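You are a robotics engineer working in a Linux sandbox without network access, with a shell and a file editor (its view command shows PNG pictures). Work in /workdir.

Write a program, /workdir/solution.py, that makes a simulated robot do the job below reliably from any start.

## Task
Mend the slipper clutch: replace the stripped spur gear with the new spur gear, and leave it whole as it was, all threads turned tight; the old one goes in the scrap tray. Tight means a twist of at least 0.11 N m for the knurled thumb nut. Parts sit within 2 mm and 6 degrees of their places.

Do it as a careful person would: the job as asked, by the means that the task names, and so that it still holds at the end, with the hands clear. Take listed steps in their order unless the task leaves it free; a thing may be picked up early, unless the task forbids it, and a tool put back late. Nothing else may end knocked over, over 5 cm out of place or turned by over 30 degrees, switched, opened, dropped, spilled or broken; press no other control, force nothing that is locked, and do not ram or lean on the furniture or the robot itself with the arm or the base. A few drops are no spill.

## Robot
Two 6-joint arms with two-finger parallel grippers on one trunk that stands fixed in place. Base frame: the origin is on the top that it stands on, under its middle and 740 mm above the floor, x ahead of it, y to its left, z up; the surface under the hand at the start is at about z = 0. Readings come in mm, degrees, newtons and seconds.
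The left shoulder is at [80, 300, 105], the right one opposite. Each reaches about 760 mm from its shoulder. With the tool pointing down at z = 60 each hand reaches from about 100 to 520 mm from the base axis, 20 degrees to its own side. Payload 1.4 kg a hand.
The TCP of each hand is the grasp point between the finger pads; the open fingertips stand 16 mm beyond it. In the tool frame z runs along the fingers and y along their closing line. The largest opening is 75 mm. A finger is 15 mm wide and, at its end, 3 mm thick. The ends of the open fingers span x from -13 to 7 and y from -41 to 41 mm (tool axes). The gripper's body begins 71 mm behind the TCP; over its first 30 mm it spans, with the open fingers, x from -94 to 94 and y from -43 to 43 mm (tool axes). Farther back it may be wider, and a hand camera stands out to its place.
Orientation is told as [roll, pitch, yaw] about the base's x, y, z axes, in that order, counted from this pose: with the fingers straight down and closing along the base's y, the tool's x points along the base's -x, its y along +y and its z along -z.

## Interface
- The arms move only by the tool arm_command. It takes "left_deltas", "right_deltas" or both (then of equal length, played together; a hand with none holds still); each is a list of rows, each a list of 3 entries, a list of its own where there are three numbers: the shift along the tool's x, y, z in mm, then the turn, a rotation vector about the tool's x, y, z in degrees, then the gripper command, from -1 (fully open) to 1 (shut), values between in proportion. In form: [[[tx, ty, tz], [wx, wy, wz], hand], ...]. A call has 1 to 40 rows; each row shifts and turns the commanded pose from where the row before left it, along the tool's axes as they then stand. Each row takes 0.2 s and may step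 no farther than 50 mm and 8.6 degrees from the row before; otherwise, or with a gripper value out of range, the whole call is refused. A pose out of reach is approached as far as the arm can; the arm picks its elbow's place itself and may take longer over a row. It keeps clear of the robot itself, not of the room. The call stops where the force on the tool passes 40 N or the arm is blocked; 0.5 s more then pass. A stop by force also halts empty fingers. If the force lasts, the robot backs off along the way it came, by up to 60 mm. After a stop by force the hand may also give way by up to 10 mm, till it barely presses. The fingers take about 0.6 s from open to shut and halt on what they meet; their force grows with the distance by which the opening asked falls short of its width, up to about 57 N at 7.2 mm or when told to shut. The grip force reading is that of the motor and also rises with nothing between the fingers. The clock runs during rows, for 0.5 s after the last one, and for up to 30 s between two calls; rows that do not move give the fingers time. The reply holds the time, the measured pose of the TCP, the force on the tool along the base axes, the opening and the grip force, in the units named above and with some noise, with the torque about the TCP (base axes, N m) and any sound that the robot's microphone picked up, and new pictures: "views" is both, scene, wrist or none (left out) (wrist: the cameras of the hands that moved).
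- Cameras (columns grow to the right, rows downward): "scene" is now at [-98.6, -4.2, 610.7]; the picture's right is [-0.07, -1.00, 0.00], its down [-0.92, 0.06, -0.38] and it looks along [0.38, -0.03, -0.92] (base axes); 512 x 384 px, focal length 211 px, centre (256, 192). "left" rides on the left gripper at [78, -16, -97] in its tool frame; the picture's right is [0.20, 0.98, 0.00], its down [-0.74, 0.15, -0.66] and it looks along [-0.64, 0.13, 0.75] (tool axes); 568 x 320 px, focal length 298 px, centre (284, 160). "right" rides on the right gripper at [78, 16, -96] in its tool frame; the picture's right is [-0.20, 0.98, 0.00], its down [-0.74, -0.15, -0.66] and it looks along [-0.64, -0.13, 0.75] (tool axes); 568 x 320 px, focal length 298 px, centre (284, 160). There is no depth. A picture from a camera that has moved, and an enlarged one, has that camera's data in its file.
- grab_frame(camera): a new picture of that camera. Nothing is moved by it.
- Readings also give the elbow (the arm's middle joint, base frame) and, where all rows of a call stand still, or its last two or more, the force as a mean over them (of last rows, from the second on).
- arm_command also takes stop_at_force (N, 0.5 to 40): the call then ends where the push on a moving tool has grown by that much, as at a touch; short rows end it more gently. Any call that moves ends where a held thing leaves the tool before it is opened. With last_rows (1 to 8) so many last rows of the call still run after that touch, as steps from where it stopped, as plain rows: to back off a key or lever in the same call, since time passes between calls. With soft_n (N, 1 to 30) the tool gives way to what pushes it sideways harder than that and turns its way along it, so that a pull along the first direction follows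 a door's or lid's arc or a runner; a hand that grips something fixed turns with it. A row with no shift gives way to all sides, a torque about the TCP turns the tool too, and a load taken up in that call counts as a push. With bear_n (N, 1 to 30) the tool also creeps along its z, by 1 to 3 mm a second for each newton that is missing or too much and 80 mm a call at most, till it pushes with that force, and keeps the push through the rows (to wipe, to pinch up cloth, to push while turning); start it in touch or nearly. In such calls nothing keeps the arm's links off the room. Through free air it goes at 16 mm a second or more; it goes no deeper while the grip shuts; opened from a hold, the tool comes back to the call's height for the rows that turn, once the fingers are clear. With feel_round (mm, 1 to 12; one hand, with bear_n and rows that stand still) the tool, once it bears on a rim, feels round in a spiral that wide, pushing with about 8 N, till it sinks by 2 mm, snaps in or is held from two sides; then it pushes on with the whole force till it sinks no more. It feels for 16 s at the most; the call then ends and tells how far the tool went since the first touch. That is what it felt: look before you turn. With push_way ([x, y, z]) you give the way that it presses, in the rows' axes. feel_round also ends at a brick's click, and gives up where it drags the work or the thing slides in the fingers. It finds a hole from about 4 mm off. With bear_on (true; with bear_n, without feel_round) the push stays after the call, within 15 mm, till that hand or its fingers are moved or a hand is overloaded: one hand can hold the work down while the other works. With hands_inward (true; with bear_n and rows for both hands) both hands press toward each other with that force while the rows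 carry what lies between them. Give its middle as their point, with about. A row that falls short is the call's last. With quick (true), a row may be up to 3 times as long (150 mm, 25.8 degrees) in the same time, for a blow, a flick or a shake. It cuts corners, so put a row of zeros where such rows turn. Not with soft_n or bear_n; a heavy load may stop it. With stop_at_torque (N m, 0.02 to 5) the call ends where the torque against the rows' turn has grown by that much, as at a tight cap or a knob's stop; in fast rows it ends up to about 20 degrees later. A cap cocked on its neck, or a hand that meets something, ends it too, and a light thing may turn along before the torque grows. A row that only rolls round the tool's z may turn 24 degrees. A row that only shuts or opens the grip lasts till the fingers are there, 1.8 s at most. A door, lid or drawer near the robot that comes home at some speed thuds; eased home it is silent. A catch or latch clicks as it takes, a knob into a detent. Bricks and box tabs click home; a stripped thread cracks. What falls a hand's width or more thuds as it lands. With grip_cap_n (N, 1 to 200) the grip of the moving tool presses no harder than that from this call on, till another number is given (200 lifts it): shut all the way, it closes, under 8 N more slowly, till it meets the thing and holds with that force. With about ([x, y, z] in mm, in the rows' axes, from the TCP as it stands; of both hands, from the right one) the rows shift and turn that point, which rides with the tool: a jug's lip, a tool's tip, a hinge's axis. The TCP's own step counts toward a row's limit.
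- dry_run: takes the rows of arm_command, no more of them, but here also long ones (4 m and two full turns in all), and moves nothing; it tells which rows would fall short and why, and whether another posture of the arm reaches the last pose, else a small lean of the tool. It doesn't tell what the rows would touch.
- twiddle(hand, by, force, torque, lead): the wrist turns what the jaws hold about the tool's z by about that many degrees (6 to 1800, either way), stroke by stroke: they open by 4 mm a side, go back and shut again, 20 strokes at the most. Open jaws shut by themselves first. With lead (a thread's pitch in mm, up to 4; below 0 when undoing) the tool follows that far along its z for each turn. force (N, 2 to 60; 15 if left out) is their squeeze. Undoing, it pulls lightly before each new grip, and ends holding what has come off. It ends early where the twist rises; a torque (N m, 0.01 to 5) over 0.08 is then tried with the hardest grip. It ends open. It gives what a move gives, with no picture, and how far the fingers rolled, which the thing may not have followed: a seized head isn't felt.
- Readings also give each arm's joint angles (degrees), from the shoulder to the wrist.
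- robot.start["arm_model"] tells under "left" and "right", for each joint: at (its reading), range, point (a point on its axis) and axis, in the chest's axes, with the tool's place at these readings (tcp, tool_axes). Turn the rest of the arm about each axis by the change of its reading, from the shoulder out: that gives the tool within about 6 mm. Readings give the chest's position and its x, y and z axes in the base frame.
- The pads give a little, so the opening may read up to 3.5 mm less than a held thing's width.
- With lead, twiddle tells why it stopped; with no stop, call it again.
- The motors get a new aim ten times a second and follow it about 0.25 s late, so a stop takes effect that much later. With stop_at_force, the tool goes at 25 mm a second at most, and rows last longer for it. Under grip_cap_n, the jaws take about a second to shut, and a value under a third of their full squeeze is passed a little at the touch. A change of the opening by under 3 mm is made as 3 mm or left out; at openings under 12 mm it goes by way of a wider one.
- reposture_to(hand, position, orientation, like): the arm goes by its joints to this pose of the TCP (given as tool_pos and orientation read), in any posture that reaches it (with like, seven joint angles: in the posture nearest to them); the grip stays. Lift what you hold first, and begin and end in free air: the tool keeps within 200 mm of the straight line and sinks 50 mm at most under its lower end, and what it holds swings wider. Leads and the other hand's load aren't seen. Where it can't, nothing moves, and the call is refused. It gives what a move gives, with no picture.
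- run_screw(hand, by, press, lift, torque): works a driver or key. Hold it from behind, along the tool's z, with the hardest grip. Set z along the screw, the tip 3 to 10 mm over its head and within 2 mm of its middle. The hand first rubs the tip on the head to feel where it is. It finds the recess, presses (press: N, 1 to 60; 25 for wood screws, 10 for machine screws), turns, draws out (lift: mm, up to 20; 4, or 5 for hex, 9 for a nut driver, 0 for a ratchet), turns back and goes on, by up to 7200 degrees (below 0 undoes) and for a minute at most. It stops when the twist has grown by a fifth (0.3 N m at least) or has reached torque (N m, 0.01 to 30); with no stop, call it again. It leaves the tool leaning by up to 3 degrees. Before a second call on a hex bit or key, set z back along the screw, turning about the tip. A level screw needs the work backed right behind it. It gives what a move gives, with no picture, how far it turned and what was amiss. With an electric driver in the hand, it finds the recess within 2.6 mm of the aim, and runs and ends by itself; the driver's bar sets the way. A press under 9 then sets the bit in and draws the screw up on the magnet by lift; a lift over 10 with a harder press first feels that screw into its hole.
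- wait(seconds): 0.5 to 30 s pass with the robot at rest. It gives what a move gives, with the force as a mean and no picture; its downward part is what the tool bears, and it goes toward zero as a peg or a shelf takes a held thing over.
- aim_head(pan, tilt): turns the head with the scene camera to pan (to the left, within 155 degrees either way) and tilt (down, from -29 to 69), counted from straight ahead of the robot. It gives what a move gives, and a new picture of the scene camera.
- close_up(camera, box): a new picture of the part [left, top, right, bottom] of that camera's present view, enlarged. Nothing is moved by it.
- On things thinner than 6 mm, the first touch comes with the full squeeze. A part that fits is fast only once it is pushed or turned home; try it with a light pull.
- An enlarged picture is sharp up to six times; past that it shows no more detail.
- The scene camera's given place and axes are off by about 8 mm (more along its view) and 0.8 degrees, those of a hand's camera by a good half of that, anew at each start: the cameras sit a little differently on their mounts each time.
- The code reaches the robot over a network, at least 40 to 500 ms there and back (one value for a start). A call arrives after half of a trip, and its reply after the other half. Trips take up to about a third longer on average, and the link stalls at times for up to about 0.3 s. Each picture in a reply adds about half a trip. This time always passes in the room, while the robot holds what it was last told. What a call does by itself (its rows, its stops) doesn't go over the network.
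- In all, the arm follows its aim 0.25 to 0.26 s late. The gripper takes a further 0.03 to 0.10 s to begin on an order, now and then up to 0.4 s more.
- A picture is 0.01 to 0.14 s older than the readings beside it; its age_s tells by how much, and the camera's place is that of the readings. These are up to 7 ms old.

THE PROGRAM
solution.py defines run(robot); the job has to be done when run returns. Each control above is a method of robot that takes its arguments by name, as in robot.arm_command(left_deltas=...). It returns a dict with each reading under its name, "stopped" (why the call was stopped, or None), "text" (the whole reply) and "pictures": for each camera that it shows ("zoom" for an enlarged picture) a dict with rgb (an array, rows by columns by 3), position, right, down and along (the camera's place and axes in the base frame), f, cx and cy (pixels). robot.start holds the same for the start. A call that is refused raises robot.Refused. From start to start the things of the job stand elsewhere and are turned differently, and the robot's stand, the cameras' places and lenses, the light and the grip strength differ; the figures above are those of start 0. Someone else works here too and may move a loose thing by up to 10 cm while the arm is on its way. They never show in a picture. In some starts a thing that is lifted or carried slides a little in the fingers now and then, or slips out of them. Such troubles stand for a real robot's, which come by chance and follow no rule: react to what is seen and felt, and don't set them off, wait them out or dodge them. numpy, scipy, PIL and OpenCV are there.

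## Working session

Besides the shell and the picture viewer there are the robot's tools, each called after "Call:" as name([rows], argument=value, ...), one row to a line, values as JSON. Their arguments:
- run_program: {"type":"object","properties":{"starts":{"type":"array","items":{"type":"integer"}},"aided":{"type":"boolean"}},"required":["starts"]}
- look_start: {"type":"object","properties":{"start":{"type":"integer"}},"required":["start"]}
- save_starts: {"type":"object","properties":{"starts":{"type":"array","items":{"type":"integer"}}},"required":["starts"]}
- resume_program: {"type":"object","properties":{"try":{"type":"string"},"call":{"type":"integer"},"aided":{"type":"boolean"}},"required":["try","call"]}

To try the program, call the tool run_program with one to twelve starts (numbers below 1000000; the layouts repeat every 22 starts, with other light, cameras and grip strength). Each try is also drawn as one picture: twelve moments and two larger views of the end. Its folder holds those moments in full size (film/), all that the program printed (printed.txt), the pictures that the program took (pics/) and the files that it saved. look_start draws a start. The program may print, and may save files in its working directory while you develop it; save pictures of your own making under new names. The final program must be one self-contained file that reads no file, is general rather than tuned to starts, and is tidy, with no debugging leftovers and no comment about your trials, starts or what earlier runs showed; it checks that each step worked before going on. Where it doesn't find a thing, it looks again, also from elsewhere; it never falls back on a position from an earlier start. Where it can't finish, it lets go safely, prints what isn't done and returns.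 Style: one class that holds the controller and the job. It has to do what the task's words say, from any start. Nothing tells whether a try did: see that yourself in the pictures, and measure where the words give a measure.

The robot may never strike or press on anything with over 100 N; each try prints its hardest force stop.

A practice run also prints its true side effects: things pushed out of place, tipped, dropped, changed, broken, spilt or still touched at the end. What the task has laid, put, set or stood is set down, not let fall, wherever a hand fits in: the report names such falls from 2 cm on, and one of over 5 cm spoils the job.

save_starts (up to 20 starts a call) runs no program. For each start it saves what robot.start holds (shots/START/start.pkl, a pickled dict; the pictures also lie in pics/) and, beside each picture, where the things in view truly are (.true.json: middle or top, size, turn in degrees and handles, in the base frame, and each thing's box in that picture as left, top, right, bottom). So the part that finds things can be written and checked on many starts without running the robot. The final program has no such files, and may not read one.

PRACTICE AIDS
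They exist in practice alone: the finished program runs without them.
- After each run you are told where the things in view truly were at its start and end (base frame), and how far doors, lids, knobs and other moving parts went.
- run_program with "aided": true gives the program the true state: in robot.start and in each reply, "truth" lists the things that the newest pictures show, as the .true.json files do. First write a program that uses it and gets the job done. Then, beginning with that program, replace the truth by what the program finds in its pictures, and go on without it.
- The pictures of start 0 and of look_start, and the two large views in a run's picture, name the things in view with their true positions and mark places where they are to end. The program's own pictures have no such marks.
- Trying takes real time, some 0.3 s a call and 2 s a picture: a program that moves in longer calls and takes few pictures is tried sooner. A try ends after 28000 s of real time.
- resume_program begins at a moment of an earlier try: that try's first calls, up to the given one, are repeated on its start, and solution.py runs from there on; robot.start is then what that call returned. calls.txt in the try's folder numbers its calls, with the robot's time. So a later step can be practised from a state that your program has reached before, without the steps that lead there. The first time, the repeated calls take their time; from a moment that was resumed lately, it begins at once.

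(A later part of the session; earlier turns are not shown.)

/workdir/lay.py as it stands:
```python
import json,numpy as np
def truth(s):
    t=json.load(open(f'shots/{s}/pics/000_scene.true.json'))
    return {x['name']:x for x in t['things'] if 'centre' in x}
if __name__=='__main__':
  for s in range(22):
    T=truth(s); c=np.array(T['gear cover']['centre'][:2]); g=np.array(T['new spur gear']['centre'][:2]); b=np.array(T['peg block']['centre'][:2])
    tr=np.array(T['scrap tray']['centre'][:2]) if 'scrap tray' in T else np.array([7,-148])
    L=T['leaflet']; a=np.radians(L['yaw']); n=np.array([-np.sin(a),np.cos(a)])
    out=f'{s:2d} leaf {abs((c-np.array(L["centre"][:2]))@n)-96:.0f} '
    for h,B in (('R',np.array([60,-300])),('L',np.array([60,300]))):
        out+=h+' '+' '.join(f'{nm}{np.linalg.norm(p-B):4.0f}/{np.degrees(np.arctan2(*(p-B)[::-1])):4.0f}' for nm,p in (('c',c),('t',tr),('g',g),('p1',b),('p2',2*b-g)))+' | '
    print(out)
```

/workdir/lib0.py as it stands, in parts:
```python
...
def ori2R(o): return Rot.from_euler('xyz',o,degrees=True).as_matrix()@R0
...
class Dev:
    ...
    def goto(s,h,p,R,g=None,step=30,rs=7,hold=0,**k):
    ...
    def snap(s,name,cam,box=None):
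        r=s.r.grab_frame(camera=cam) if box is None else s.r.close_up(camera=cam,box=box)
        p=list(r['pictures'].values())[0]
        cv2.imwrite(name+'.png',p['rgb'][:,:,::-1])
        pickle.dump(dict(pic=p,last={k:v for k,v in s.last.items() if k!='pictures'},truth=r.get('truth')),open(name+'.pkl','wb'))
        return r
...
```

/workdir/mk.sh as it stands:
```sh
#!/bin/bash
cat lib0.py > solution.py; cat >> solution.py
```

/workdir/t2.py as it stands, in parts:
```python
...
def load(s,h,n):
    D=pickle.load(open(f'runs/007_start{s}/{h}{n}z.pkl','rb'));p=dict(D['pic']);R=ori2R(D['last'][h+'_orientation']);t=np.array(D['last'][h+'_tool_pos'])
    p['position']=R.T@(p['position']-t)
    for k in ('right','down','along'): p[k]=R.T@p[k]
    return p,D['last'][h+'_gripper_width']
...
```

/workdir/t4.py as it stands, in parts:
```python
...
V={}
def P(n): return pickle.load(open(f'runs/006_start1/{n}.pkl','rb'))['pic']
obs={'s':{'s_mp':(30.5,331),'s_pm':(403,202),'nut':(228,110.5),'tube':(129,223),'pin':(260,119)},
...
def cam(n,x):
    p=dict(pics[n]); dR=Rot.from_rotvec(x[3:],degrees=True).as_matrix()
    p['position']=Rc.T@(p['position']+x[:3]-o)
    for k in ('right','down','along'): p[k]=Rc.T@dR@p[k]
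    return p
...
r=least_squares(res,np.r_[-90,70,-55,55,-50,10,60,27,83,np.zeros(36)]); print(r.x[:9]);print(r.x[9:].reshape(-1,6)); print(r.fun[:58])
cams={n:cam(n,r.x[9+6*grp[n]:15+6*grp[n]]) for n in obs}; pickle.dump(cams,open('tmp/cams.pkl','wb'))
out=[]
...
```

View /workdir/tmp/a.png

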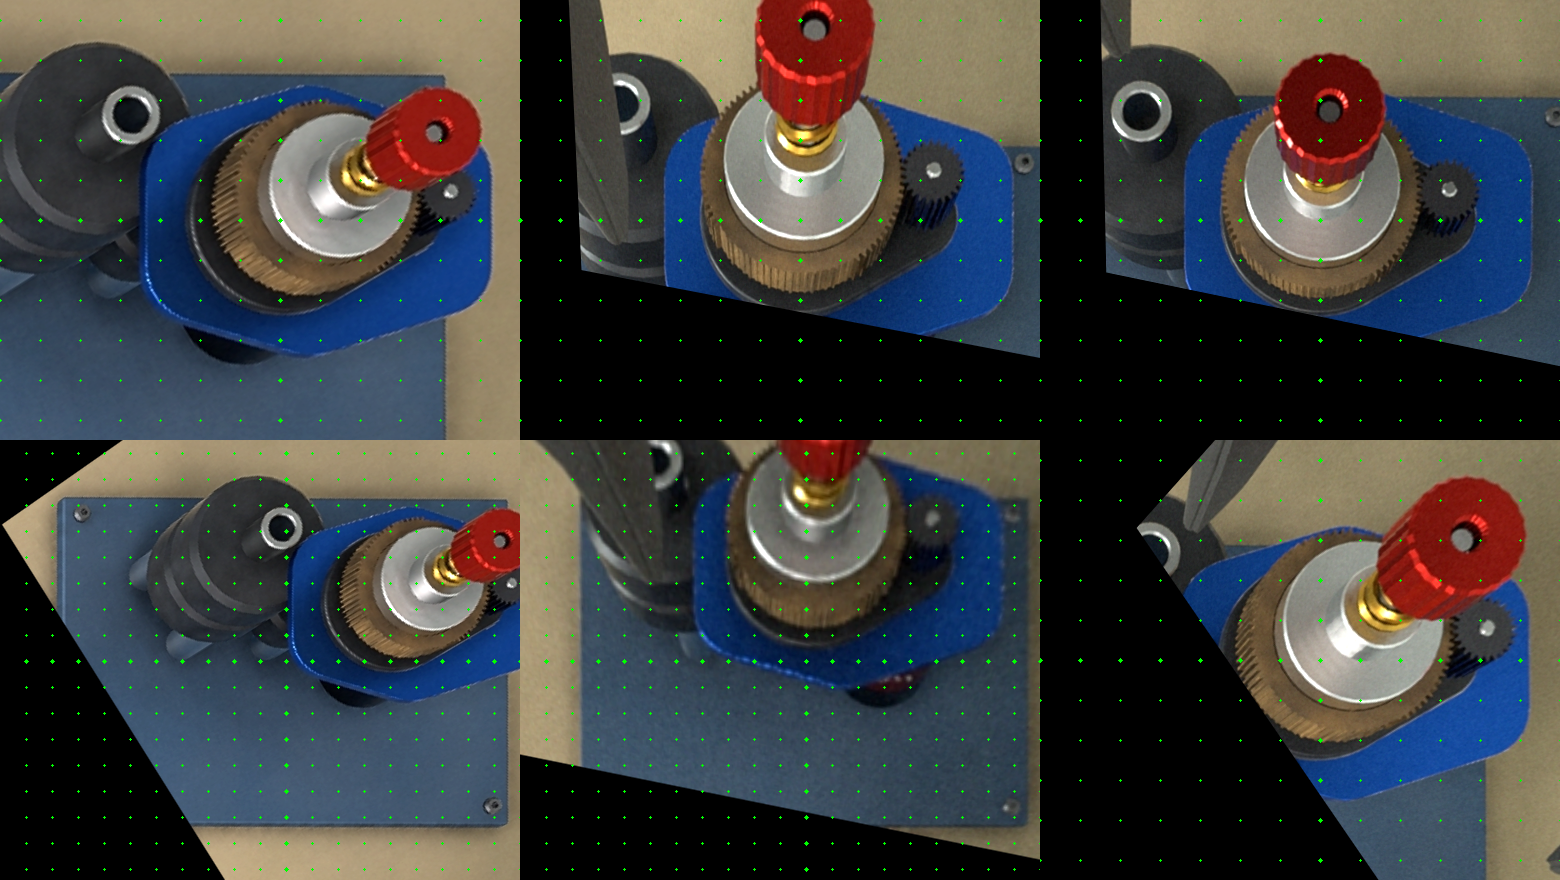

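```bash
mkdir -p /workdir/src; cd /workdir; cat > src/a_geo.py <<'EOF'
"""Mend the slipper clutch: swap its stripped spur gear for the new one and rebuild it.

All lengths are in mm and all angles in degrees. Poses are 4 x 4 matrices. Things are found by
fitting the outlines of their known shapes to the pictures, and the errors of the arms and of the
camera mounts are learnt from the same pictures while the job goes on.
"""
import cv2
import numpy as np
from scipy.optimize import least_squares
from scipy.spatial.transform import Rotation

# ---------------------------------------------------------------------------------------------
# Poses
# ---------------------------------------------------------------------------------------------

POINTING_DOWN = np.diag([-1.0, 1.0, -1.0, 1.0])


def pose(position=(0, 0, 0), turn=(0, 0, 0)):
    """The pose with this position and rotation vector."""
    matrix = np.eye(4)
    matrix[:3, :3] = cv2.Rodrigues(np.radians(np.asarray(turn, float)))[0]
    matrix[:3, 3] = position
    return matrix


def inverse(matrix):
    result = np.eye(4)
    result[:3, :3] = matrix[:3, :3].T
    result[:3, 3] = -matrix[:3, :3].T @ matrix[:3, 3]
    return result


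def carry(matrix, points):
    """Points of a pose's own frame, told in the frame that the pose is given in."""
    return np.asarray(points, float) @ matrix[:3, :3].T + matrix[:3, 3]


def turn_of(matrix):
    return Rotation.from_matrix(matrix[:3, :3]).as_rotvec(degrees=True)


def upright(position, yaw=0.0):
    return pose(position, (0, 0, yaw))


def yaw_of(matrix):
    """Heading of an upright thing, or of a tool that points down."""
    return np.degrees(np.arctan2(-matrix[0, 1], matrix[1, 1]))


def tilt_of(matrix):
    return np.degrees(np.arccos(np.clip(matrix[2, 2], -1, 1)))


def tool_pose(position, yaw, lean=0.0):
    """The tool pointing down; with a lean, the fingers point away from the hand's camera."""
    return upright(position, yaw) @ POINTING_DOWN @ pose(turn=(0, -lean, 0))


def wrap(angle):
    return (angle + 180.0) % 360.0 - 180.0


def bearing(vector):
    return np.degrees(np.arctan2(vector[1], vector[0]))


def norm(vector):
    return float(np.linalg.norm(vector))


def ring(radius, centre=(0, 0), count=48):
    angles = np.linspace(0, 2 * np.pi, count, endpoint=False)
    return np.c_[np.cos(angles), np.sin(angles)] * radius + centre


def rounded(centres, radius):
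    """Outline of a convex shape whose corners are arcs round these centres."""
    return hull_of(np.vstack([ring(radius, centre, 36) for centre in centres]))


def oblong(half_x, half_y, radius):
    corners = [(i * (half_x - radius), j * (half_y - radius)) for i in (-1, 1) for j in (-1, 1)]
    return rounded(corners, radius)


def hull_order(points):
    return cv2.convexHull(points.astype(np.float32), returnPoints=False)[:, 0]


def hull_of(points):
    return points[hull_order(points)]


def prism(outline, bottom, top):
    return np.vstack([np.c_[outline, np.full(len(outline), z)] for z in (bottom, top)])


def outside_by(polygon, points):
    """How far points lie outside a convex polygon that is in the order of hull_of."""
    sides = np.roll(polygon, -1, 0) - polygon
    normals = np.c_[sides[:, 1], -sides[:, 0]] / (np.hypot(*sides.T)[:, None] + 1e-9)
    return (points @ normals.T - (polygon * normals).sum(1)).max(-1)

EOF
cat > src/c_vis.py <<'EOF'

# ---------------------------------------------------------------------------------------------
# Fitting shapes to pictures
# ---------------------------------------------------------------------------------------------

def make_view(picture, camera=None):
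    """A picture with its camera's pose, its lens and the maps in which edges are sought."""
    if camera is None:
        camera = np.eye(4)
        camera[:3] = np.c_[picture["right"], picture["down"], picture["along"], picture["position"]]
        camera[:3, :3] = Rotation.from_matrix(camera[:3, :3]).as_matrix()
    rgb = cv2.GaussianBlur(picture["rgb"].astype(np.float32), (0, 0), 0.7) + 6.0
    red, green, blue = cv2.split(rgb)
    maps = {"light": np.log(red + green + blue) / 2,
            "blue": (blue - red) / (blue + red),
            "red": (red - green) / (red + green)}
    return {"camera": camera, "f": picture["f"], "rgb": rgb, "maps": maps, "hidden": [],
            "centre": np.array([picture["cx"], picture["cy"]]) - 0.5}


def project(view, points):
    local = carry(inverse(view["camera"]), points)
    return view["centre"] + view["f"] * local[..., :2] / np.maximum(local[..., 2:], 1.0)


def sight(view, pixels, height):
    """Where the rays through these pixels meet the level plane at this height."""
    flat = (np.asarray(pixels, float) - view["centre"]) / view["f"]
    rays = np.concatenate([flat, np.ones_like(flat[..., :1])], -1) @ view["camera"][:3, :3].T
    origin = view["camera"][:3, 3]
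    return origin + rays * (height - origin[2]) / np.minimum(rays[..., 2:], -1e-3)


def sample(image, pixels):
    flat = pixels.reshape(len(pixels), -1, 2).astype(np.float32)
    values = cv2.remap(image, flat, None, cv2.INTER_LINEAR, borderMode=cv2.BORDER_REPLICATE)
    return values.reshape(pixels.shape[:-1] + image.shape[2:])


def solid(points, channel=None, step=0.0, hides=True, weight=1.0):
    """A convex body. Across its outline, the named map is higher inside by about the step."""
    return {"points": points, "channel": channel, "step": step, "hides": hides, "weight": weight}


def outline_marks(view, shape, place, spacing):
    """Marks along the visible outlines of a shape, whose solids are listed from back to front."""
    height, width = view["rgb"].shape[:2]
    in_front, marks = list(view["hidden"]), []
    for body in reversed(shape):
        pixels = project(view, carry(place, body["points"]))
        order = hull_order(pixels)
        polygon, corners = pixels[order], body["points"][order]
        if body["channel"]:
            sides = np.roll(polygon, -1, 0) - polygon
            lengths = np.hypot(*sides.T) + 1e-9
            ends = np.cumsum(lengths)
            along = np.arange(0.5, ends[-1], max(min(spacing, ends[-1] / 24), ends[-1] / 600))
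            side = np.searchsorted(ends, along)
            share = (1 - (ends[side] - along) / lengths[side])[:, None]
            points = corners[side] * (1 - share) + np.roll(corners, -1, 0)[side] * share
            normals = np.c_[sides[side, 1], -sides[side, 0]] / lengths[side, None]
            at = project(view, carry(place, points))
            seen = (at > 4).all(1) & (at < (width - 5, height - 5)).all(1)
            for cover in in_front:
                seen &= outside_by(cover, at) > 4
            if seen.any():
                marks.append((body, points[seen], at[seen], normals[seen]))
        if body["hides"]:
            in_front.append(polygon)
    return marks


def edge_strength(view, body, at, normals, reach, blur):
    """For each mark, how much each offset along its normal looks like the body's edge."""
    margin = int(np.ceil(2.5 * blur))
    offsets = np.arange(-reach - margin, reach + margin + 1)
    tangents = normals[:, ::-1] * (1, -1)
    grid = (at[:, None, None] + normals[:, None, None] * offsets[None, :, None, None]
            + tangents[:, None, None] * np.arange(-2, 3)[None, None, :, None])
    profile = sample(view["maps"][body["channel"]], grid).mean(2)
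    taps = np.arange(-margin, margin + 1)
    kernel = -taps * np.exp(-taps ** 2 / (2.0 * blur ** 2))
    kernel /= kernel[:margin].sum()
    windows = np.lib.stride_tricks.sliding_window_view(profile, len(taps), axis=1)
    return windows @ kernel / body["step"]


def best_shift(view, marks, reach):
    """The shift in the picture that lays most of the marks on edges of the right kind."""
    stride = max(1, reach // 16)
    steps = np.arange(-reach, reach + 1, stride)
    shifts = np.stack(np.meshgrid(steps, steps), -1).reshape(-1, 2)
    gap = max(2.0, 1.5 * stride)
    score = np.zeros(len(shifts))
    for body, _, at, normals in marks:
        image = cv2.GaussianBlur(view["maps"][body["channel"]], (0, 0), gap / 2)
        inner, outer = (sample(image, (at + side * gap * normals)[:, None] + shifts) for side in (-1, 1))
        score += body["weight"] * np.clip((inner - outer) / body["step"], -0.5, 1.0).sum(0)
    return shifts[np.argmax(score)].astype(float)


def edge_offsets(view, marks, reach):
    """For each mark, the offset to the nearest good edge and the trust in it."""
    offsets, trust = [], []
    for body, _, at, normals in marks:
        strength = edge_strength(view, body, at, normals, reach + 1, 1.0 + reach / 12)
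        before, here, after = strength[:, :-2], strength[:, 1:-1], strength[:, 2:]
        steps = np.arange(-reach, reach + 1)
        merit = np.sqrt(np.clip(here, 0, 3)) * (1 - 0.4 * (steps / reach) ** 2)
        merit = merit * ((here >= before) & (here > after))
        best = np.arange(len(at)), merit.argmax(1)
        bend = np.minimum(before[best] - 2 * here[best] + after[best], -1e-6)
        offsets.append(steps[best[1]] + np.clip((before[best] - after[best]) / (2 * bend), -0.5, 0.5))
        trust.append(body["weight"] * np.clip(2 * here[best] - 0.6, 0, 1) * (merit[best] > 0))
    return np.concatenate(offsets), np.concatenate(trust)


def edge_slopes(view, marks, place):
    """How each mark moves along its normal as the shape shifts and turns in its own axes."""
    points = np.vstack([mark[1] for mark in marks])
    normals = np.vstack([mark[3] for mark in marks])
    seen_from = inverse(view["camera"]) @ place
    local = carry(seen_from, points)
    pull = np.c_[normals, -(normals * local[:, :2]).sum(1) / local[:, 2]] * view["f"] / local[:, 2:]
    pull = pull @ seen_from[:3, :3]
    return np.c_[pull, np.radians(np.cross(points, pull))]


def fit_shape(views, shape, guess, spread, search=0.0):
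    """The pose of a shape that best fits the views, starting from a guess.

    spread tells how far the guess may be off (three shifts and three turns in the shape's axes),
    search how many mm off it may appear. Gives the pose, the share of the outline that was
    confirmed and the information matrix of the measurement.
    """
    place = guess.copy()
    prior = np.diag(1.0 / np.square(spread))
    scales = [view["f"] / norm(view["camera"][:3, 3] - carry(guess, shape[-1]["points"].mean(0)))
              for view in views]
    share, information = 0.0, np.zeros((6, 6))
    stages = [None] * (search > 1.5) + [14] * (search > 10) * 2 + [8, 8, 5, 3, 3]
    for reach in stages:
        slopes, offsets, trust = [], [], []
        for view, scale in zip(views, scales):
            marks = outline_marks(view, shape, place, 6 if reach else 9)
            if not marks:
                continue
            slopes.append(edge_slopes(view, marks, place))
            if reach:
                found = edge_offsets(view, marks, reach)
            else:
                shift = best_shift(view, marks, int(search * scale) + 1)
                along = np.vstack([mark[3] for mark in marks]) @ shift
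                found = along, np.ones(len(along))
            offsets.append(found[0])
            trust.append(found[1])
        if not slopes:
            return guess, 0.0, information
        slopes, offsets, trust = np.vstack(slopes), np.concatenate(offsets), np.concatenate(trust)
        so_far = inverse(guess) @ place
        so_far = np.r_[so_far[:3, 3], turn_of(so_far)]
        change = np.zeros(6)
        for _ in range(8):
            misses = offsets - slopes @ change
            weights = trust / (1 + (misses / (0.3 * reach)) ** 2) ** 2 if reach else trust
            information = slopes.T @ (slopes * weights[:, None]) / EDGE_VARIANCE
            pull = slopes.T @ (weights * offsets) / EDGE_VARIANCE
            change = np.linalg.solve(information + prior, pull - prior @ so_far)
        place = place @ pose(change[:3], change[3:])
        share = float(np.mean((trust > 0.2) & (np.abs(misses) < 1.6)))
    return place, share, information


EDGE_VARIANCE = 1.5
EOF
cat > dv.py <<'EOF'
# dev helpers for viewing fits
import cv2,numpy as np,pickle
def draw(S,view,shape,place,gain=None):
    im=view['rgb'][:,:,::-1]; im=cv2.convertScaleAbs(im,alpha=gain or min(2.5,130/im.mean()))
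    marks=S.outline_marks(view,shape,place,6)
    if marks:
        off,tr=S.edge_offsets(view,marks,3); at=np.vstack([m[2] for m in marks])
        for a,o,t in zip(at,off,tr): cv2.circle(im,tuple(np.round(a*16).astype(int)),14,(0,255,0) if t>0.2 and abs(o)<1.6 else (255,0,255),-1,cv2.LINE_AA,4)
    for b in shape:
        if not b['channel']: cv2.polylines(im,[np.round(S.hull_of(S.project(view,S.carry(place,b['points'])))*16).astype(np.int32)],True,(0,255,255),1,cv2.LINE_AA,4)
    for h in view['hidden']: cv2.polylines(im,[np.round(h).astype(np.int32)],True,(0,128,255),1)
    return im
def sheet(ims,cols=3,name='/workdir/tmp/a.png',scale=1):
    H=max(i.shape[0] for i in ims);W=max(i.shape[1] for i in ims); ims=[np.pad(i,((0,H-i.shape[0]),(0,W-i.shape[1]),(0,0))) for i in ims]
    while len(ims)%cols: ims.append(ims[0]*0)
    o=np.vstack([np.hstack(ims[i:i+cols]) for i in range(0,len(ims),cols)])
    cv2.imwrite(name,o if scale==1 else cv2.resize(o,None,fx=scale,fy=scale,interpolation=cv2.INTER_AREA))
def label(im,t): cv2.putText(im,str(t),(3,14),0,0.5,(0,255,255),1); return im
def module(*parts):
    import types,glob
    m=types.ModuleType('S'); src=''.join(open(f).read() for f in (parts or sorted(glob.glob('/workdir/src/*.py'))))
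    open('/workdir/tmp/_S.py','w').write(src); exec(compile(src,'/workdir/tmp/_S.py','exec'),m.__dict__); return m
EOF
cat > t5.py <<'EOF'
from dv import *
S=module('src/a_geo.py','src/c_vis.py'); globals().update({k:v for k,v in S.__dict__.items() if not k.startswith('__')})
np.set_printoptions(precision=2,suppress=True,linewidth=150)
names=dict(bx=85,by=62.5,bz=4,m0=-22,m0y=12,m1=7,m1y=22,m2=41,m2y=12,mr=12,mz0=60,sr=24.5,sr2=10,sz=67,px=28.8,pr=7.5,pz=80.5,nr=10,nz0=106,tx=-43,ty=22,tr=6.3,tz=72,plr=17,plz=85)
def model(m):
    m=dict(zip(names,m))
    return [solid(prism(oblong(m['bx'],m['by'],2),0,m['bz']),'blue',0.3),
      solid(prism(ring(22,(-43,22)),8,60)),
      solid(prism(ring(15,(m['px'],0)),4,60)),
      solid(prism(rounded([(m[k],s*m[k+'y']) for k in ('m0','m1','m2') for s in(-1,1)],m['mr']),m['mz0'],63),'blue',0.25),
      solid(prism(hull_of(np.vstack([ring(m['sr']),ring(m['sr2'],(m['px'],0))])),63,m['sz']),'blue',-0.3),
      solid(prism(ring(m['tr'],(m['tx'],m['ty'])),m['tz'],m['tz']),'light',0.2),
      solid(prism(ring(m['pr'],(m['px'],0)),67,m['pz'])),
      solid(prism(ring(21.5),72,80)),
      solid(prism(ring(m['plr']),80,m['plz']),'blue',0.1),
      solid(prism(ring(7.5),85,106)),
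      solid(prism(ring(m['nr']),m['nz0'],116),'red',0.25)]
cams=pickle.load(open('tmp/cams.pkl','rb'))
grp={'s':['s'],'v0z':['v0z','v0'],'v1z':['v1z','v1'],'v2z':['v2z','v2'],'v4z':['v4z','v4'],'v5z':['v5z','v5']}
m=np.array(list(names.values()),float); G=[]
for g,ns in grp.items():
    cam=make_view(cams[g])['camera']; vs=[]
    for n in ns:
        v=make_view(pickle.load(open(f'runs/006_start1/{n}.pkl','rb'))['pic'],cam)
        if n!='s':
            k=v['f']/297.5; 
            v['hidden']=[hull_of((np.array(P,float)-[284,160])*k+v['centre']) for P in ([(200,128),(214,128),(240,330),(40,330),(90,260)],[(382,96),(398,96),(580,250),(580,330),(410,330)])]
        vs.append(v)
    G.append([vs,np.eye(4)])
for it in range(4):
    obs=[]
    for g in G:
        g[1],sh,_=fit_shape(g[0],model(m),g[1],[3,3,3,2,2,2]); 
        o=[]
        for v in g[0]:
            shape=model(m)
            for mk in outline_marks(v,shape,g[1],6):
                off,tr=edge_offsets(v,[mk],4); i=[j for j,b in enumerate(shape) if b is mk[0]][0]
                if (tr>0.3).any(): o.append((v,i,(mk[2]+mk[3]*off[:,None])[tr>0.3]))
        obs.append(o)
    m0=m.copy()
    def res(x):
        shape=model(x[:len(m)]); r=[(x[:len(m)]-list(names.values()))/2,[(x[17]-10)*5,(x[23]-17)*30]]
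        for k,(g,o) in enumerate(zip(G,obs)):
            d=x[len(m)+6*k:][:6]; T=g[1]@pose(d[:3],d[3:])
            for v,i,P in o: r.append(outside_by(hull_of(project(v,carry(T,shape[i]['points']))),P))
        return np.concatenate(r)
    r=least_squares(res,np.r_[m,np.zeros(6*len(G))+1e-3],loss='cauchy',f_scale=0.7,diff_step=None,x_scale=1,max_nfev=12); m=r.x[:len(m)]
    for k,g in enumerate(G): d=r.x[len(m)+6*k:][:6]; g[1]=g[1]@pose(d[:3],d[3:])
    print(np.median(np.abs(r.fun)))
print({k:round(float(v),2) for k,v in zip(names,m)})
sheet([draw(S,v,model(m),g[1]) for g in G for v in g[0]][:9])
EOF
time python3 t5.py
```

```text
0.31026847776325894
0.27992070299951877
0.271511905190863
0.2708732609111628
{'bx': 87.39, 'by': 63.59, 'bz': 3.87, 'm0': -21.08, 'm0y': 12.48, 'm1': 7.67, 'm1y': 21.25, 'm2': 41.47, 'm2y': 10.87, 'mr': 12.87, 'mz0': 59.22, 'sr': 24.83, 'sr2': 10.19, 'sz': 65.42, 'px': 29.77, 'pr': 7.5, 'pz': 80.5, 'nr': 10.11, 'nz0': 107.08, 'tx': -43.57, 'ty': 22.76, 'tr': 7.48, 'tz': 71.18, 'plr': 17.66, 'plz': 85.0}
real	0m32.196s
user	0m34.110s
sys	0m0.800s
```

View /workdir/tmp/a.png

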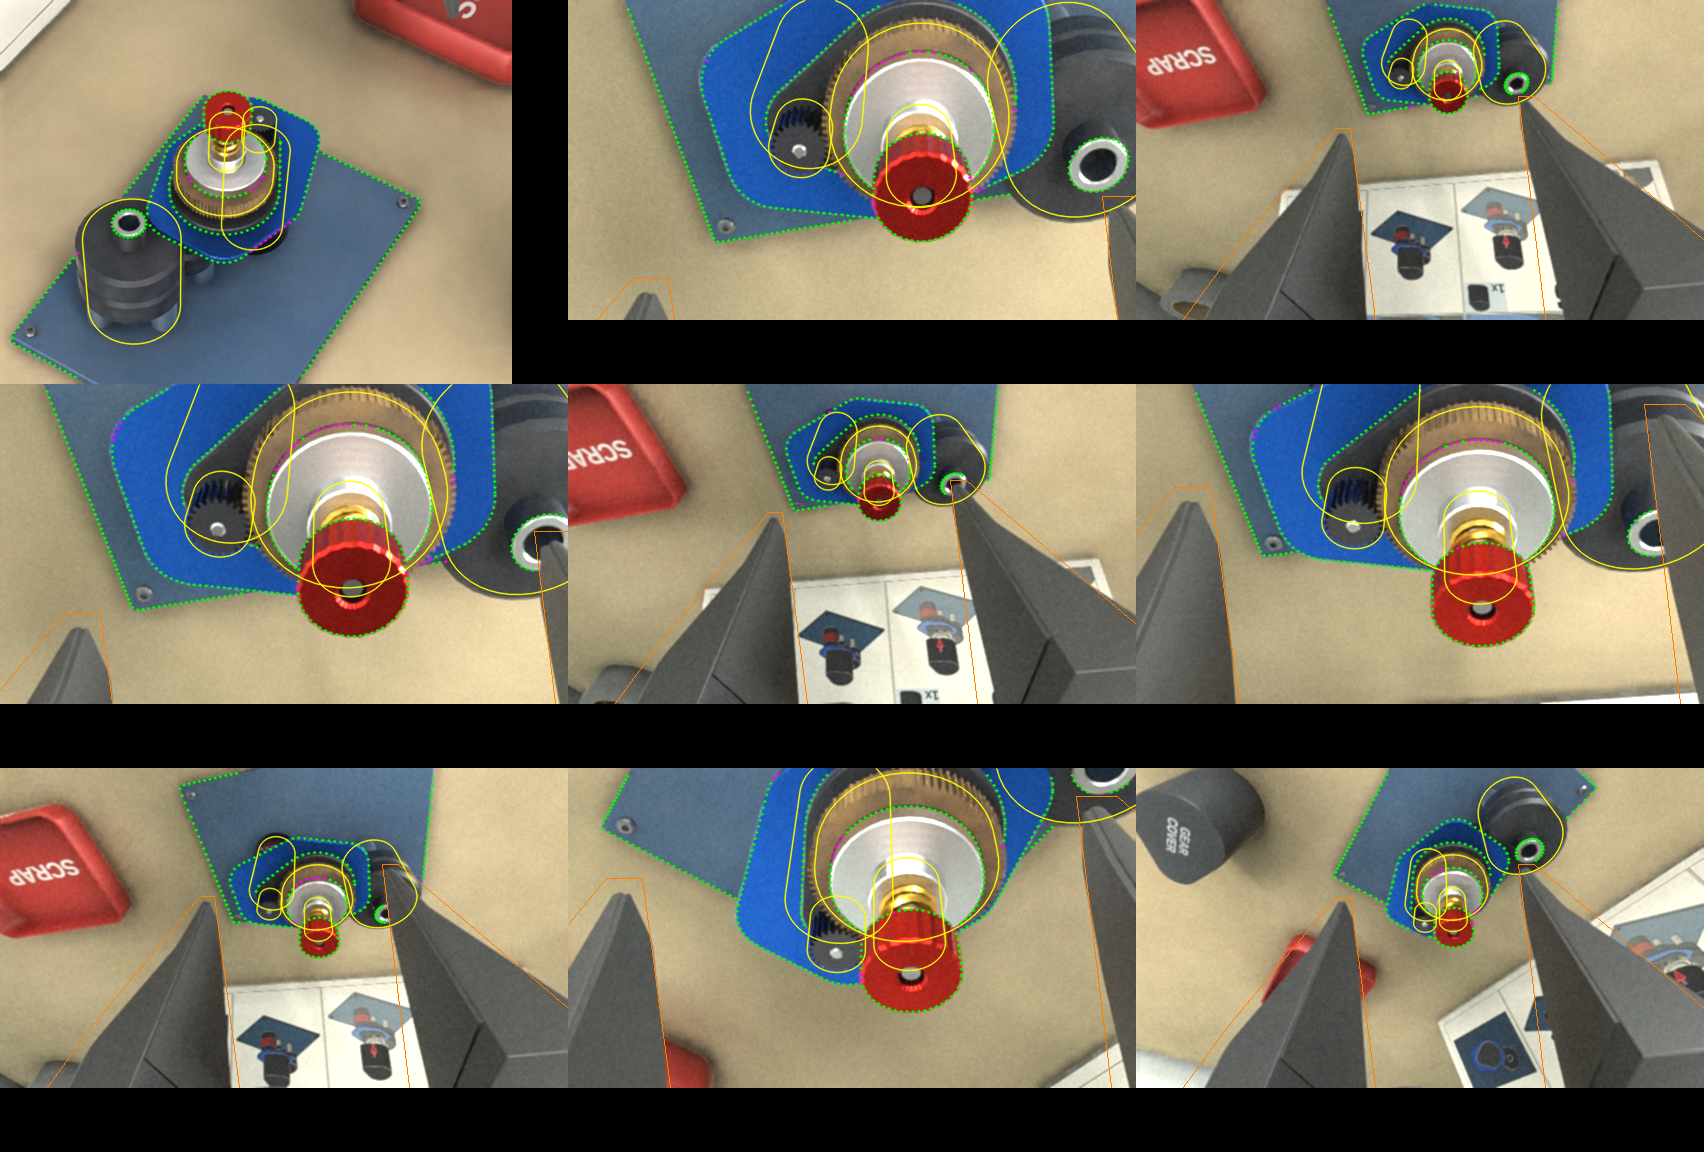

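```bash
cd /workdir; ./mk.sh <<'EOF'
def run(robot):
    d=Dev(robot)
    cov=[t for t in robot.start['truth'] if t['name']=='gear cover'][0]
    famA=cov['yaw']<-100; h='left' if famA else 'right'
    c=np.array(cov['centre'][:2]); c=c-7.5*np.array([np.cos(np.radians(cov['yaw'])),np.sin(np.radians(cov['yaw']))])
    B=np.array([60,300 if famA else -300]); b=np.degrees(np.arctan2(*(c-B)[::-1]))
    u=lambda a:np.array([np.cos(np.radians(a)),np.sin(np.radians(a))])
    if famA: d.goto(h,(250,300,150),ori2R([0,0,0])); d.goto(h,(*(B+190*u(-45)),160),ori2R([0,0,-45]))
    else: d.goto(h,(300,-290,160),ori2R([0,0,0]))
    rng=np.random.default_rng(1); i=0
    def go(p,y,lean):
        nonlocal i
        for k in range(2): d.goto(h,p,ori2R([0,0,y])@Rot.from_euler('y',-lean,degrees=True).as_matrix())
        d.snap(f'c{i:02d}',h,[114,0,454,192]); i+=1
    for dy in (0,-35,-70,-35,0,35,70,35,0):
        for back,z,lean in ((25,152,0),(55,125,8) if dy%70==0 else (15,165,12)):
            y=b+dy; go((*(c-back*u(y)),z),y,lean)
    p=np.r_[c-25*u(b),150]
    for dd in ((8,0,0),(-8,0,0),(0,8,0),(0,-8,0),(0,0,6),(0,0,-6)):
        d.goto(h,p+dd,ori2R([0,0,b])); go(p,b,0)
    pickle.dump(robot.start['arm_model'],open('arm.pkl','wb'))
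EOF
```

```text
(no output)
```

Call:
run_program(starts=[1,9,16,13], aided=true)

```text
start 1: the program ran to its end; ended at 59 s after 79 calls; force stops 0; side effects: none; picture: runs/010_start1/film.png
truly, at the start (base frame, mm): new spur gear middle [60.0, -106.0, 24.0], turned -39.0 degrees; gear cover middle [320.0, -136.0, 92.0], turned -45.0 degrees; scrap tray top [467.0, -311.0, 4.0], turned -45.0 degrees; scrap tray middle [467.0, -311.0, 13.0], turned -45.0 degrees; leaflet middle [509.0, 35.0, 133.0], turned -48.0 degrees; peg block middle [101.0, -139.0, 13.0], turned -39.0 degrees
truly, at the end (base frame, mm): new spur gear middle [60.0, -106.0, 24.0], turned -39.0 degrees; gear cover middle [320.0, -136.0, 92.0], turned -45.0 degrees; scrap tray top [467.0, -311.0, 4.0], turned -45.0 degrees; peg block middle [101.0, -139.0, 13.0], turned -39.0 degrees; scrap tray middle [467.0, -311.0, 13.0], turned -45.0 degrees; leaflet middle [509.0, 35.0, 133.0], turned -48.0 degrees

start 9: the program ran to its end; ended at 91 s after 79 calls; force stops 0; side effects: none; picture: runs/010_start9/film.png
truly, at the start (base frame, mm): new spur gear middle [127.0, -76.0, 24.0], turned -79.0 degrees; gear cover middle [355.0, -171.0, 92.0], turned -45.0 degrees; scrap tray top [502.0, -346.0, 4.0], turned -45.0 degrees; scrap tray middle [502.0, -346.0, 13.0], turned -45.0 degrees; peg block middle [138.0, -127.0, 13.0], turned -79.0 degrees; leaflet middle [561.0, 26.0, 133.0], turned -53.0 degrees
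truly, at the end (base frame, mm): new spur gear middle [127.0, -76.0, 24.0], turned -79.0 degrees; gear cover middle [355.0, -171.0, 92.0], turned -45.0 degrees; scrap tray top [502.0, -346.0, 4.0], turned -45.0 degrees; peg block middle [138.0, -127.0, 13.0], turned -79.0 degrees; scrap tray middle [502.0, -346.0, 13.0], turned -45.0 degrees; leaflet middle [561.0, 26.0, 133.0], turned -53.0 degrees

start 16: the program ran to its end; ended at 86 s after 80 calls; force stops 0; side effects: none; picture: runs/010_start16/film.png
truly, at the start (base frame, mm): new spur gear middle [413.0, 194.0, 24.0], turned -119.0 degrees; gear cover middle [182.0, -2.0, 92.0], turned -135.0 degrees; scrap tray top [7.0, -148.0, 4.0], turned -135.0 degrees; peg block middle [387.0, 148.0, 13.0], turned -119.0 degrees; leaflet middle [443.0, -119.0, 133.0], turned -123.0 degrees; scrap tray middle [7.0, -148.0, 13.0], turned -135.0 degrees; duct tape middle [99.0, -587.0, 24.0], turned -135.0 degrees
truly, at the end (base frame, mm): new spur gear middle [413.0, 194.0, 24.0], turned -119.0 degrees; gear cover middle [182.0, -2.0, 92.0], turned -135.0 degrees; scrap tray top [7.0, -148.0, 4.0], turned -135.0 degrees; leaflet middle [443.0, -119.0, 133.0], turned -123.0 degrees; scrap tray middle [7.0, -148.0, 13.0], turned -135.0 degrees; peg block middle [387.0, 148.0, 13.0], turned -119.0 degrees; duct tape middle [99.0, -587.0, 24.0], turned -135.0 degrees

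start 13: the program ran to its end; ended at 70 s after 79 calls; force stops 0; side effects: none; picture: runs/010_start13/film.png
truly, at the start (base frame, mm): new spur gear middle [186.0, 41.0, 24.0], turned -76.0 degrees; gear cover middle [320.0, -207.0, 92.0], turned -45.0 degrees; scrap tray top [467.0, -382.0, 4.0], turned -45.0 degrees; scrap tray middle [467.0, -382.0, 13.0], turned -45.0 degrees; leaflet middle [564.0, -51.0, 133.0], turned -39.0 degrees; peg block middle [198.0, -10.0, 13.0], turned -76.0 degrees
truly, at the end (base frame, mm): new spur gear middle [186.0, 41.0, 24.0], turned -76.0 degrees; gear cover middle [320.0, -207.0, 92.0], turned -45.0 degrees; scrap tray top [467.0, -382.0, 4.0], turned -45.0 degrees; peg block middle [198.0, -10.0, 13.0], turned -76.0 degrees; scrap tray middle [467.0, -382.0, 13.0], turned -45.0 degrees; leaflet middle [564.0, -51.0, 133.0], turned -39.0 degrees
```

```bash
cd /workdir; cat > src/b_arm.py <<'EOF'

# ---------------------------------------------------------------------------------------------
# Arm kinematics
# ---------------------------------------------------------------------------------------------

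MOVING_JOINTS = [0, 1, 3, 4, 5, 6]


def read_chain(model, chest):
    """The arm's six moving joints, in the base frame."""
    axes = np.array(model["axis"])[MOVING_JOINTS] @ chest[:3, :3].T
    tool = pose(model["tcp"])
    tool[:3, :3] = Rotation.from_matrix(np.array(model["tool_axes"]).T).as_matrix()
    return {"at": np.array(model["at"])[MOVING_JOINTS],
            "range": np.array(model["range"])[MOVING_JOINTS],
            "axes": axes / np.linalg.norm(axes, axis=1, keepdims=True),
            "points": carry(chest, np.array(model["point"])[MOVING_JOINTS]),
            "tool": chest @ tool}


def forward(chain, joints):
    """The tool's pose, and each joint's axis and a point on it, at these joint angles."""
    moved, axes, points = np.eye(4), [], []
    for axis, point, change in zip(chain["axes"], chain["points"], joints - chain["at"]):
        axes.append(moved[:3, :3] @ axis)
        points.append(carry(moved, point))
        step = pose(turn=axis * change)
        step[:3, 3] = point - step[:3, :3] @ point
        moved = moved @ step
    return moved @ chain["tool"], np.array(axes), np.array(points)


def backward(chain, target, joints):
    """Joint angles for a tool pose, sought from the given ones; None where there are none."""
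    for _ in range(40):
        tool, axes, points = forward(chain, joints)
        error = np.r_[target[:3, 3] - tool[:3, 3], 3.5 * turn_of(target @ tool.T * ROTATION_PART)]
        if norm(error) < 0.02:
            return joints
        slopes = np.vstack([np.radians(np.cross(axes, tool[:3, 3] - points)).T, 3.5 * axes.T])
        step = np.linalg.solve(slopes.T @ slopes + 1e-3 * np.eye(6), slopes.T @ error)
        joints = joints + step * min(1.0, 20 / np.abs(step).max())
    return None


EOF
python3 - <<'EOF'
s=open('/workdir/src/b_arm.py').read()
s=s.replace("turn_of(target @ tool.T * ROTATION_PART)","turn_of(target @ inverse(tool))")
open('/workdir/src/b_arm.py','w').write(s)
s=open('/workdir/src/c_vis.py').read()
a=s.index("def edge_strength"); b=s.index("def best_shift")
s=s[:a]+'''def edges_of(view, body, at, normals, reach):
    """Offsets along the normals to the nearest edges that look like this body's, with their trust.

    An edge is chosen by the body's own channel and then placed by its whole change of colour.
    """
    blur, margin = 1.0 + reach / 12, 9
    steps = np.arange(-reach - margin, reach + margin + 1)
    tangents = normals[:, ::-1] * (1, -1)
    grid = (at[:, None, None] + normals[:, None, None] * steps[None, :, None, None]
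            + tangents[:, None, None] * np.arange(-2, 3)[None, None, :, None])
    colours = sample(view["rgb"], grid).mean(2)
    taps = np.arange(1 - margin, margin)
    kernel = -taps * np.exp(-taps ** 2 / (2.0 * blur ** 2))
    kernel /= kernel[taps < 0].sum() * body["step"]
    strength = sliding_window_view(channel_of(colours, body["channel"]), len(taps), axis=1) @ kernel
    before, here, after = strength[:, :-2], strength[:, 1:-1], strength[:, 2:]
    merit = np.sqrt(np.clip(here, 0, 3)) * (1 - 0.4 * (steps[margin:-margin] / reach) ** 2)
    merit *= (here >= before) & (here > after)
    rows, best = np.arange(len(at)), merit.argmax(1)
    trust = body["weight"] * np.clip(2 * here[rows, best] - 0.6, 0, 1) * (merit[rows, best] > 0)
    near = colours[rows[:, None], best[:, None] + margin + np.arange(-5, 6)]
    change = np.einsum("nkc,nc->nk", near, near[:, :3].mean(1) - near[:, -3:].mean(1))
    fall = change[:, 1:-3] - change[:, 3:-1]
    peak = fall[:, 1:-1].argmax(1) + 1
    left, top, right = (fall[rows, peak + k] for k in (-1, 0, 1))
    fine = np.clip((left - right) / (2 * np.minimum(left - 2 * top + right, -1e-6)), -0.5, 0.5)
    return best - reach + peak - 3 + fine, trust


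'''+s[b:]
a=s.index("def edge_offsets"); b=s.index("def edge_slopes")
s=s[:a]+'''def edge_offsets(view, marks, reach):
    found = [edges_of(view, body, at, normals, reach) for body, _, at, normals in marks]
    return np.concatenate([f[0] for f in found]), np.concatenate([f[1] for f in found])


'''+s[b:]
a=s.index("    red, green, blue = cv2.split(rgb)"); b=s.index("def project")
s=s[:a]+'''    return {"camera": camera, "f": picture["f"], "rgb": rgb, "hidden": [],
            "centre": np.array([picture["cx"], picture["cy"]]) - 0.5}


def channel_of(rgb, name):
    """A measure of colour that hardly depends on the strength of the light."""
    red, green, blue = rgb[..., 0], rgb[..., 1], rgb[..., 2]
    if name == "blue":
        return (blue - red) / (blue + red)
    if name == "red":
        return (red - green) / (red + green)
    return np.log(red + green + blue) / 2


'''+s[b:]
s=s.replace('cv2.GaussianBlur(view["maps"][body["channel"]], (0, 0), gap / 2)','channel_of(soft, body["channel"])').replace("    score = np.zeros(len(shifts))\n",'    soft = cv2.GaussianBlur(view["rgb"], (0, 0), gap / 2)\n    score = np.zeros(len(shifts))\n')
s=s.replace("its lens and the maps in which edges are sought","and its lens").replace("pose, and","pose and")
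open('/workdir/src/c_vis.py','w').write(s)
s=open('/workdir/src/a_geo.py').read()
s=s.replace("import numpy as np\n","import numpy as np\nfrom numpy.lib.stride_tricks import sliding_window_view\n")
open('/workdir/src/a_geo.py','w').write(s)
EOF
cat > t6.py <<'EOF'
from dv import *
import sys
S=module('src/a_geo.py','src/b_arm.py','src/c_vis.py'); globals().update({k:v for k,v in S.__dict__.items() if not k.startswith('__')})
from lib0 import ori2R
from lay import truth
np.set_printoptions(precision=2,suppress=True,linewidth=150)
names=dict(bx=86,by=62.5,bz=4,m0=-21,m0y=12.3,m1=7.5,m1y=21,m2=41,m2y=10.7,mr=12.6,mz0=59.5,cr=26.5,cr2=12,cx=29.5,cz=120.3,cz0=63,tx=-43,ty=22.3,tr=7,tz=72)
def model(m):
    m=dict(zip(names,m))
    return [solid(prism(oblong(m['bx'],m['by'],2),0,m['bz']),'blue',0.3),
      solid(prism(ring(25,(-43,22)),8,59)),
      solid(prism(ring(15,(29,0)),4,60)),
      solid(prism(rounded([(m[k],s*m[k+'y']) for k in ('m0','m1','m2') for s in(-1,1)],m['mr']),m['mz0'],63),'blue',0.25),
      solid(prism(ring(m['tr'],(m['tx'],m['ty'])),m['tz'],m['tz']),'light',0.2),
      solid(prism(hull_of(np.vstack([ring(m['cr']),ring(m['cr2'],(m['cx'],0))])),m['cz0'],m['cz']),'grey',0.15)]
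def chan(rgb,name,old=channel_of):
    return -np.abs(old(rgb,'blue')-0.0) if name=='grey' else old(rgb,name)
S.channel_of=chan
m=np.array(list(names.values()),float)
def rd(last,h):
    T=np.eye(4);T[:3,:3]=ori2R(last[h+'_orientation']);T[:3,3]=last[h+'_tool_pos'];return T
if __name__=='__main__':
  out={};ims=[]
  for s in (1,9,13,16):
    h='left' if s==16 else 'right'; c=truth(s)['gear cover']; C=upright((*c['centre'][:2],0),c['yaw'])@pose((-7.4,0,0)); out[s]=[]
    for i in range(24):
        D=pickle.load(open(f'runs/010_start{s}/c{i:02d}.pkl','rb')); v=make_view(D['pic']); k=v['f']/297.5
        F=([(185,115),(225,115),(250,330),(20,330)],[(365,85),(415,85),(600,250),(600,330),(395,330)])
        v['hidden']=[hull_of((np.array(P,float)-[284,160])*k*([-1,1] if h=='left' else 1)+v['centre']) for P in F]
        T,sh,info=fit_shape([v],model(m),C,[10,10,10,3,3,3],search=20)
        T,sh,info=fit_shape([v],model(m),T,[10,10,10,3,3,3])
        out[s].append((v,T,sh,info,rd(D['last'],h),np.array(D['last'][h+'_joint angles'])[MOVING_JOINTS]))
        if i%8==1: ims.append(label(draw(S,v,model(m),T),f'{s} {i} {sh:.2f}'))
    print(s,np.array([o[2] for o in out[s]]))
  pickle.dump(out,open('tmp/cal.pkl','wb')); sheet(ims)
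EOF
time python3 t6.py
```

```text
1 [0.71 0.78 0.69 0.92 0.66 0.71 0.67 0.92 0.72 0.76 0.71 0.68 0.77 0.66 0.66 0.78 0.72 0.77 0.75 0.73 0.73 0.73 0.74 0.73]
9 [0.69 0.71 0.72 0.95 0.73 0.7  0.72 0.94 0.67 0.7  0.67 0.73 0.67 0.65 0.69 0.71 0.67 0.72 0.66 0.67 0.68 0.67 0.66 0.67]
13 [0.7  0.74 0.72 0.84 0.71 0.7  0.72 0.84 0.7  0.72 0.72 0.67 0.69 0.68 0.72 0.75 0.7  0.68 0.69 0.69 0.68 0.7  0.7  0.7 ]
16 [0.69 0.74 0.66 0.78 0.72 0.66 0.63 0.76 0.67 0.73 0.78 0.72 0.83 0.76 0.8  0.71 0.68 0.72 0.67 0.65 0.65 0.69 0.68 0.66]
real	0m22.045s
user	0m17.235s
sys	0m4.876s
```

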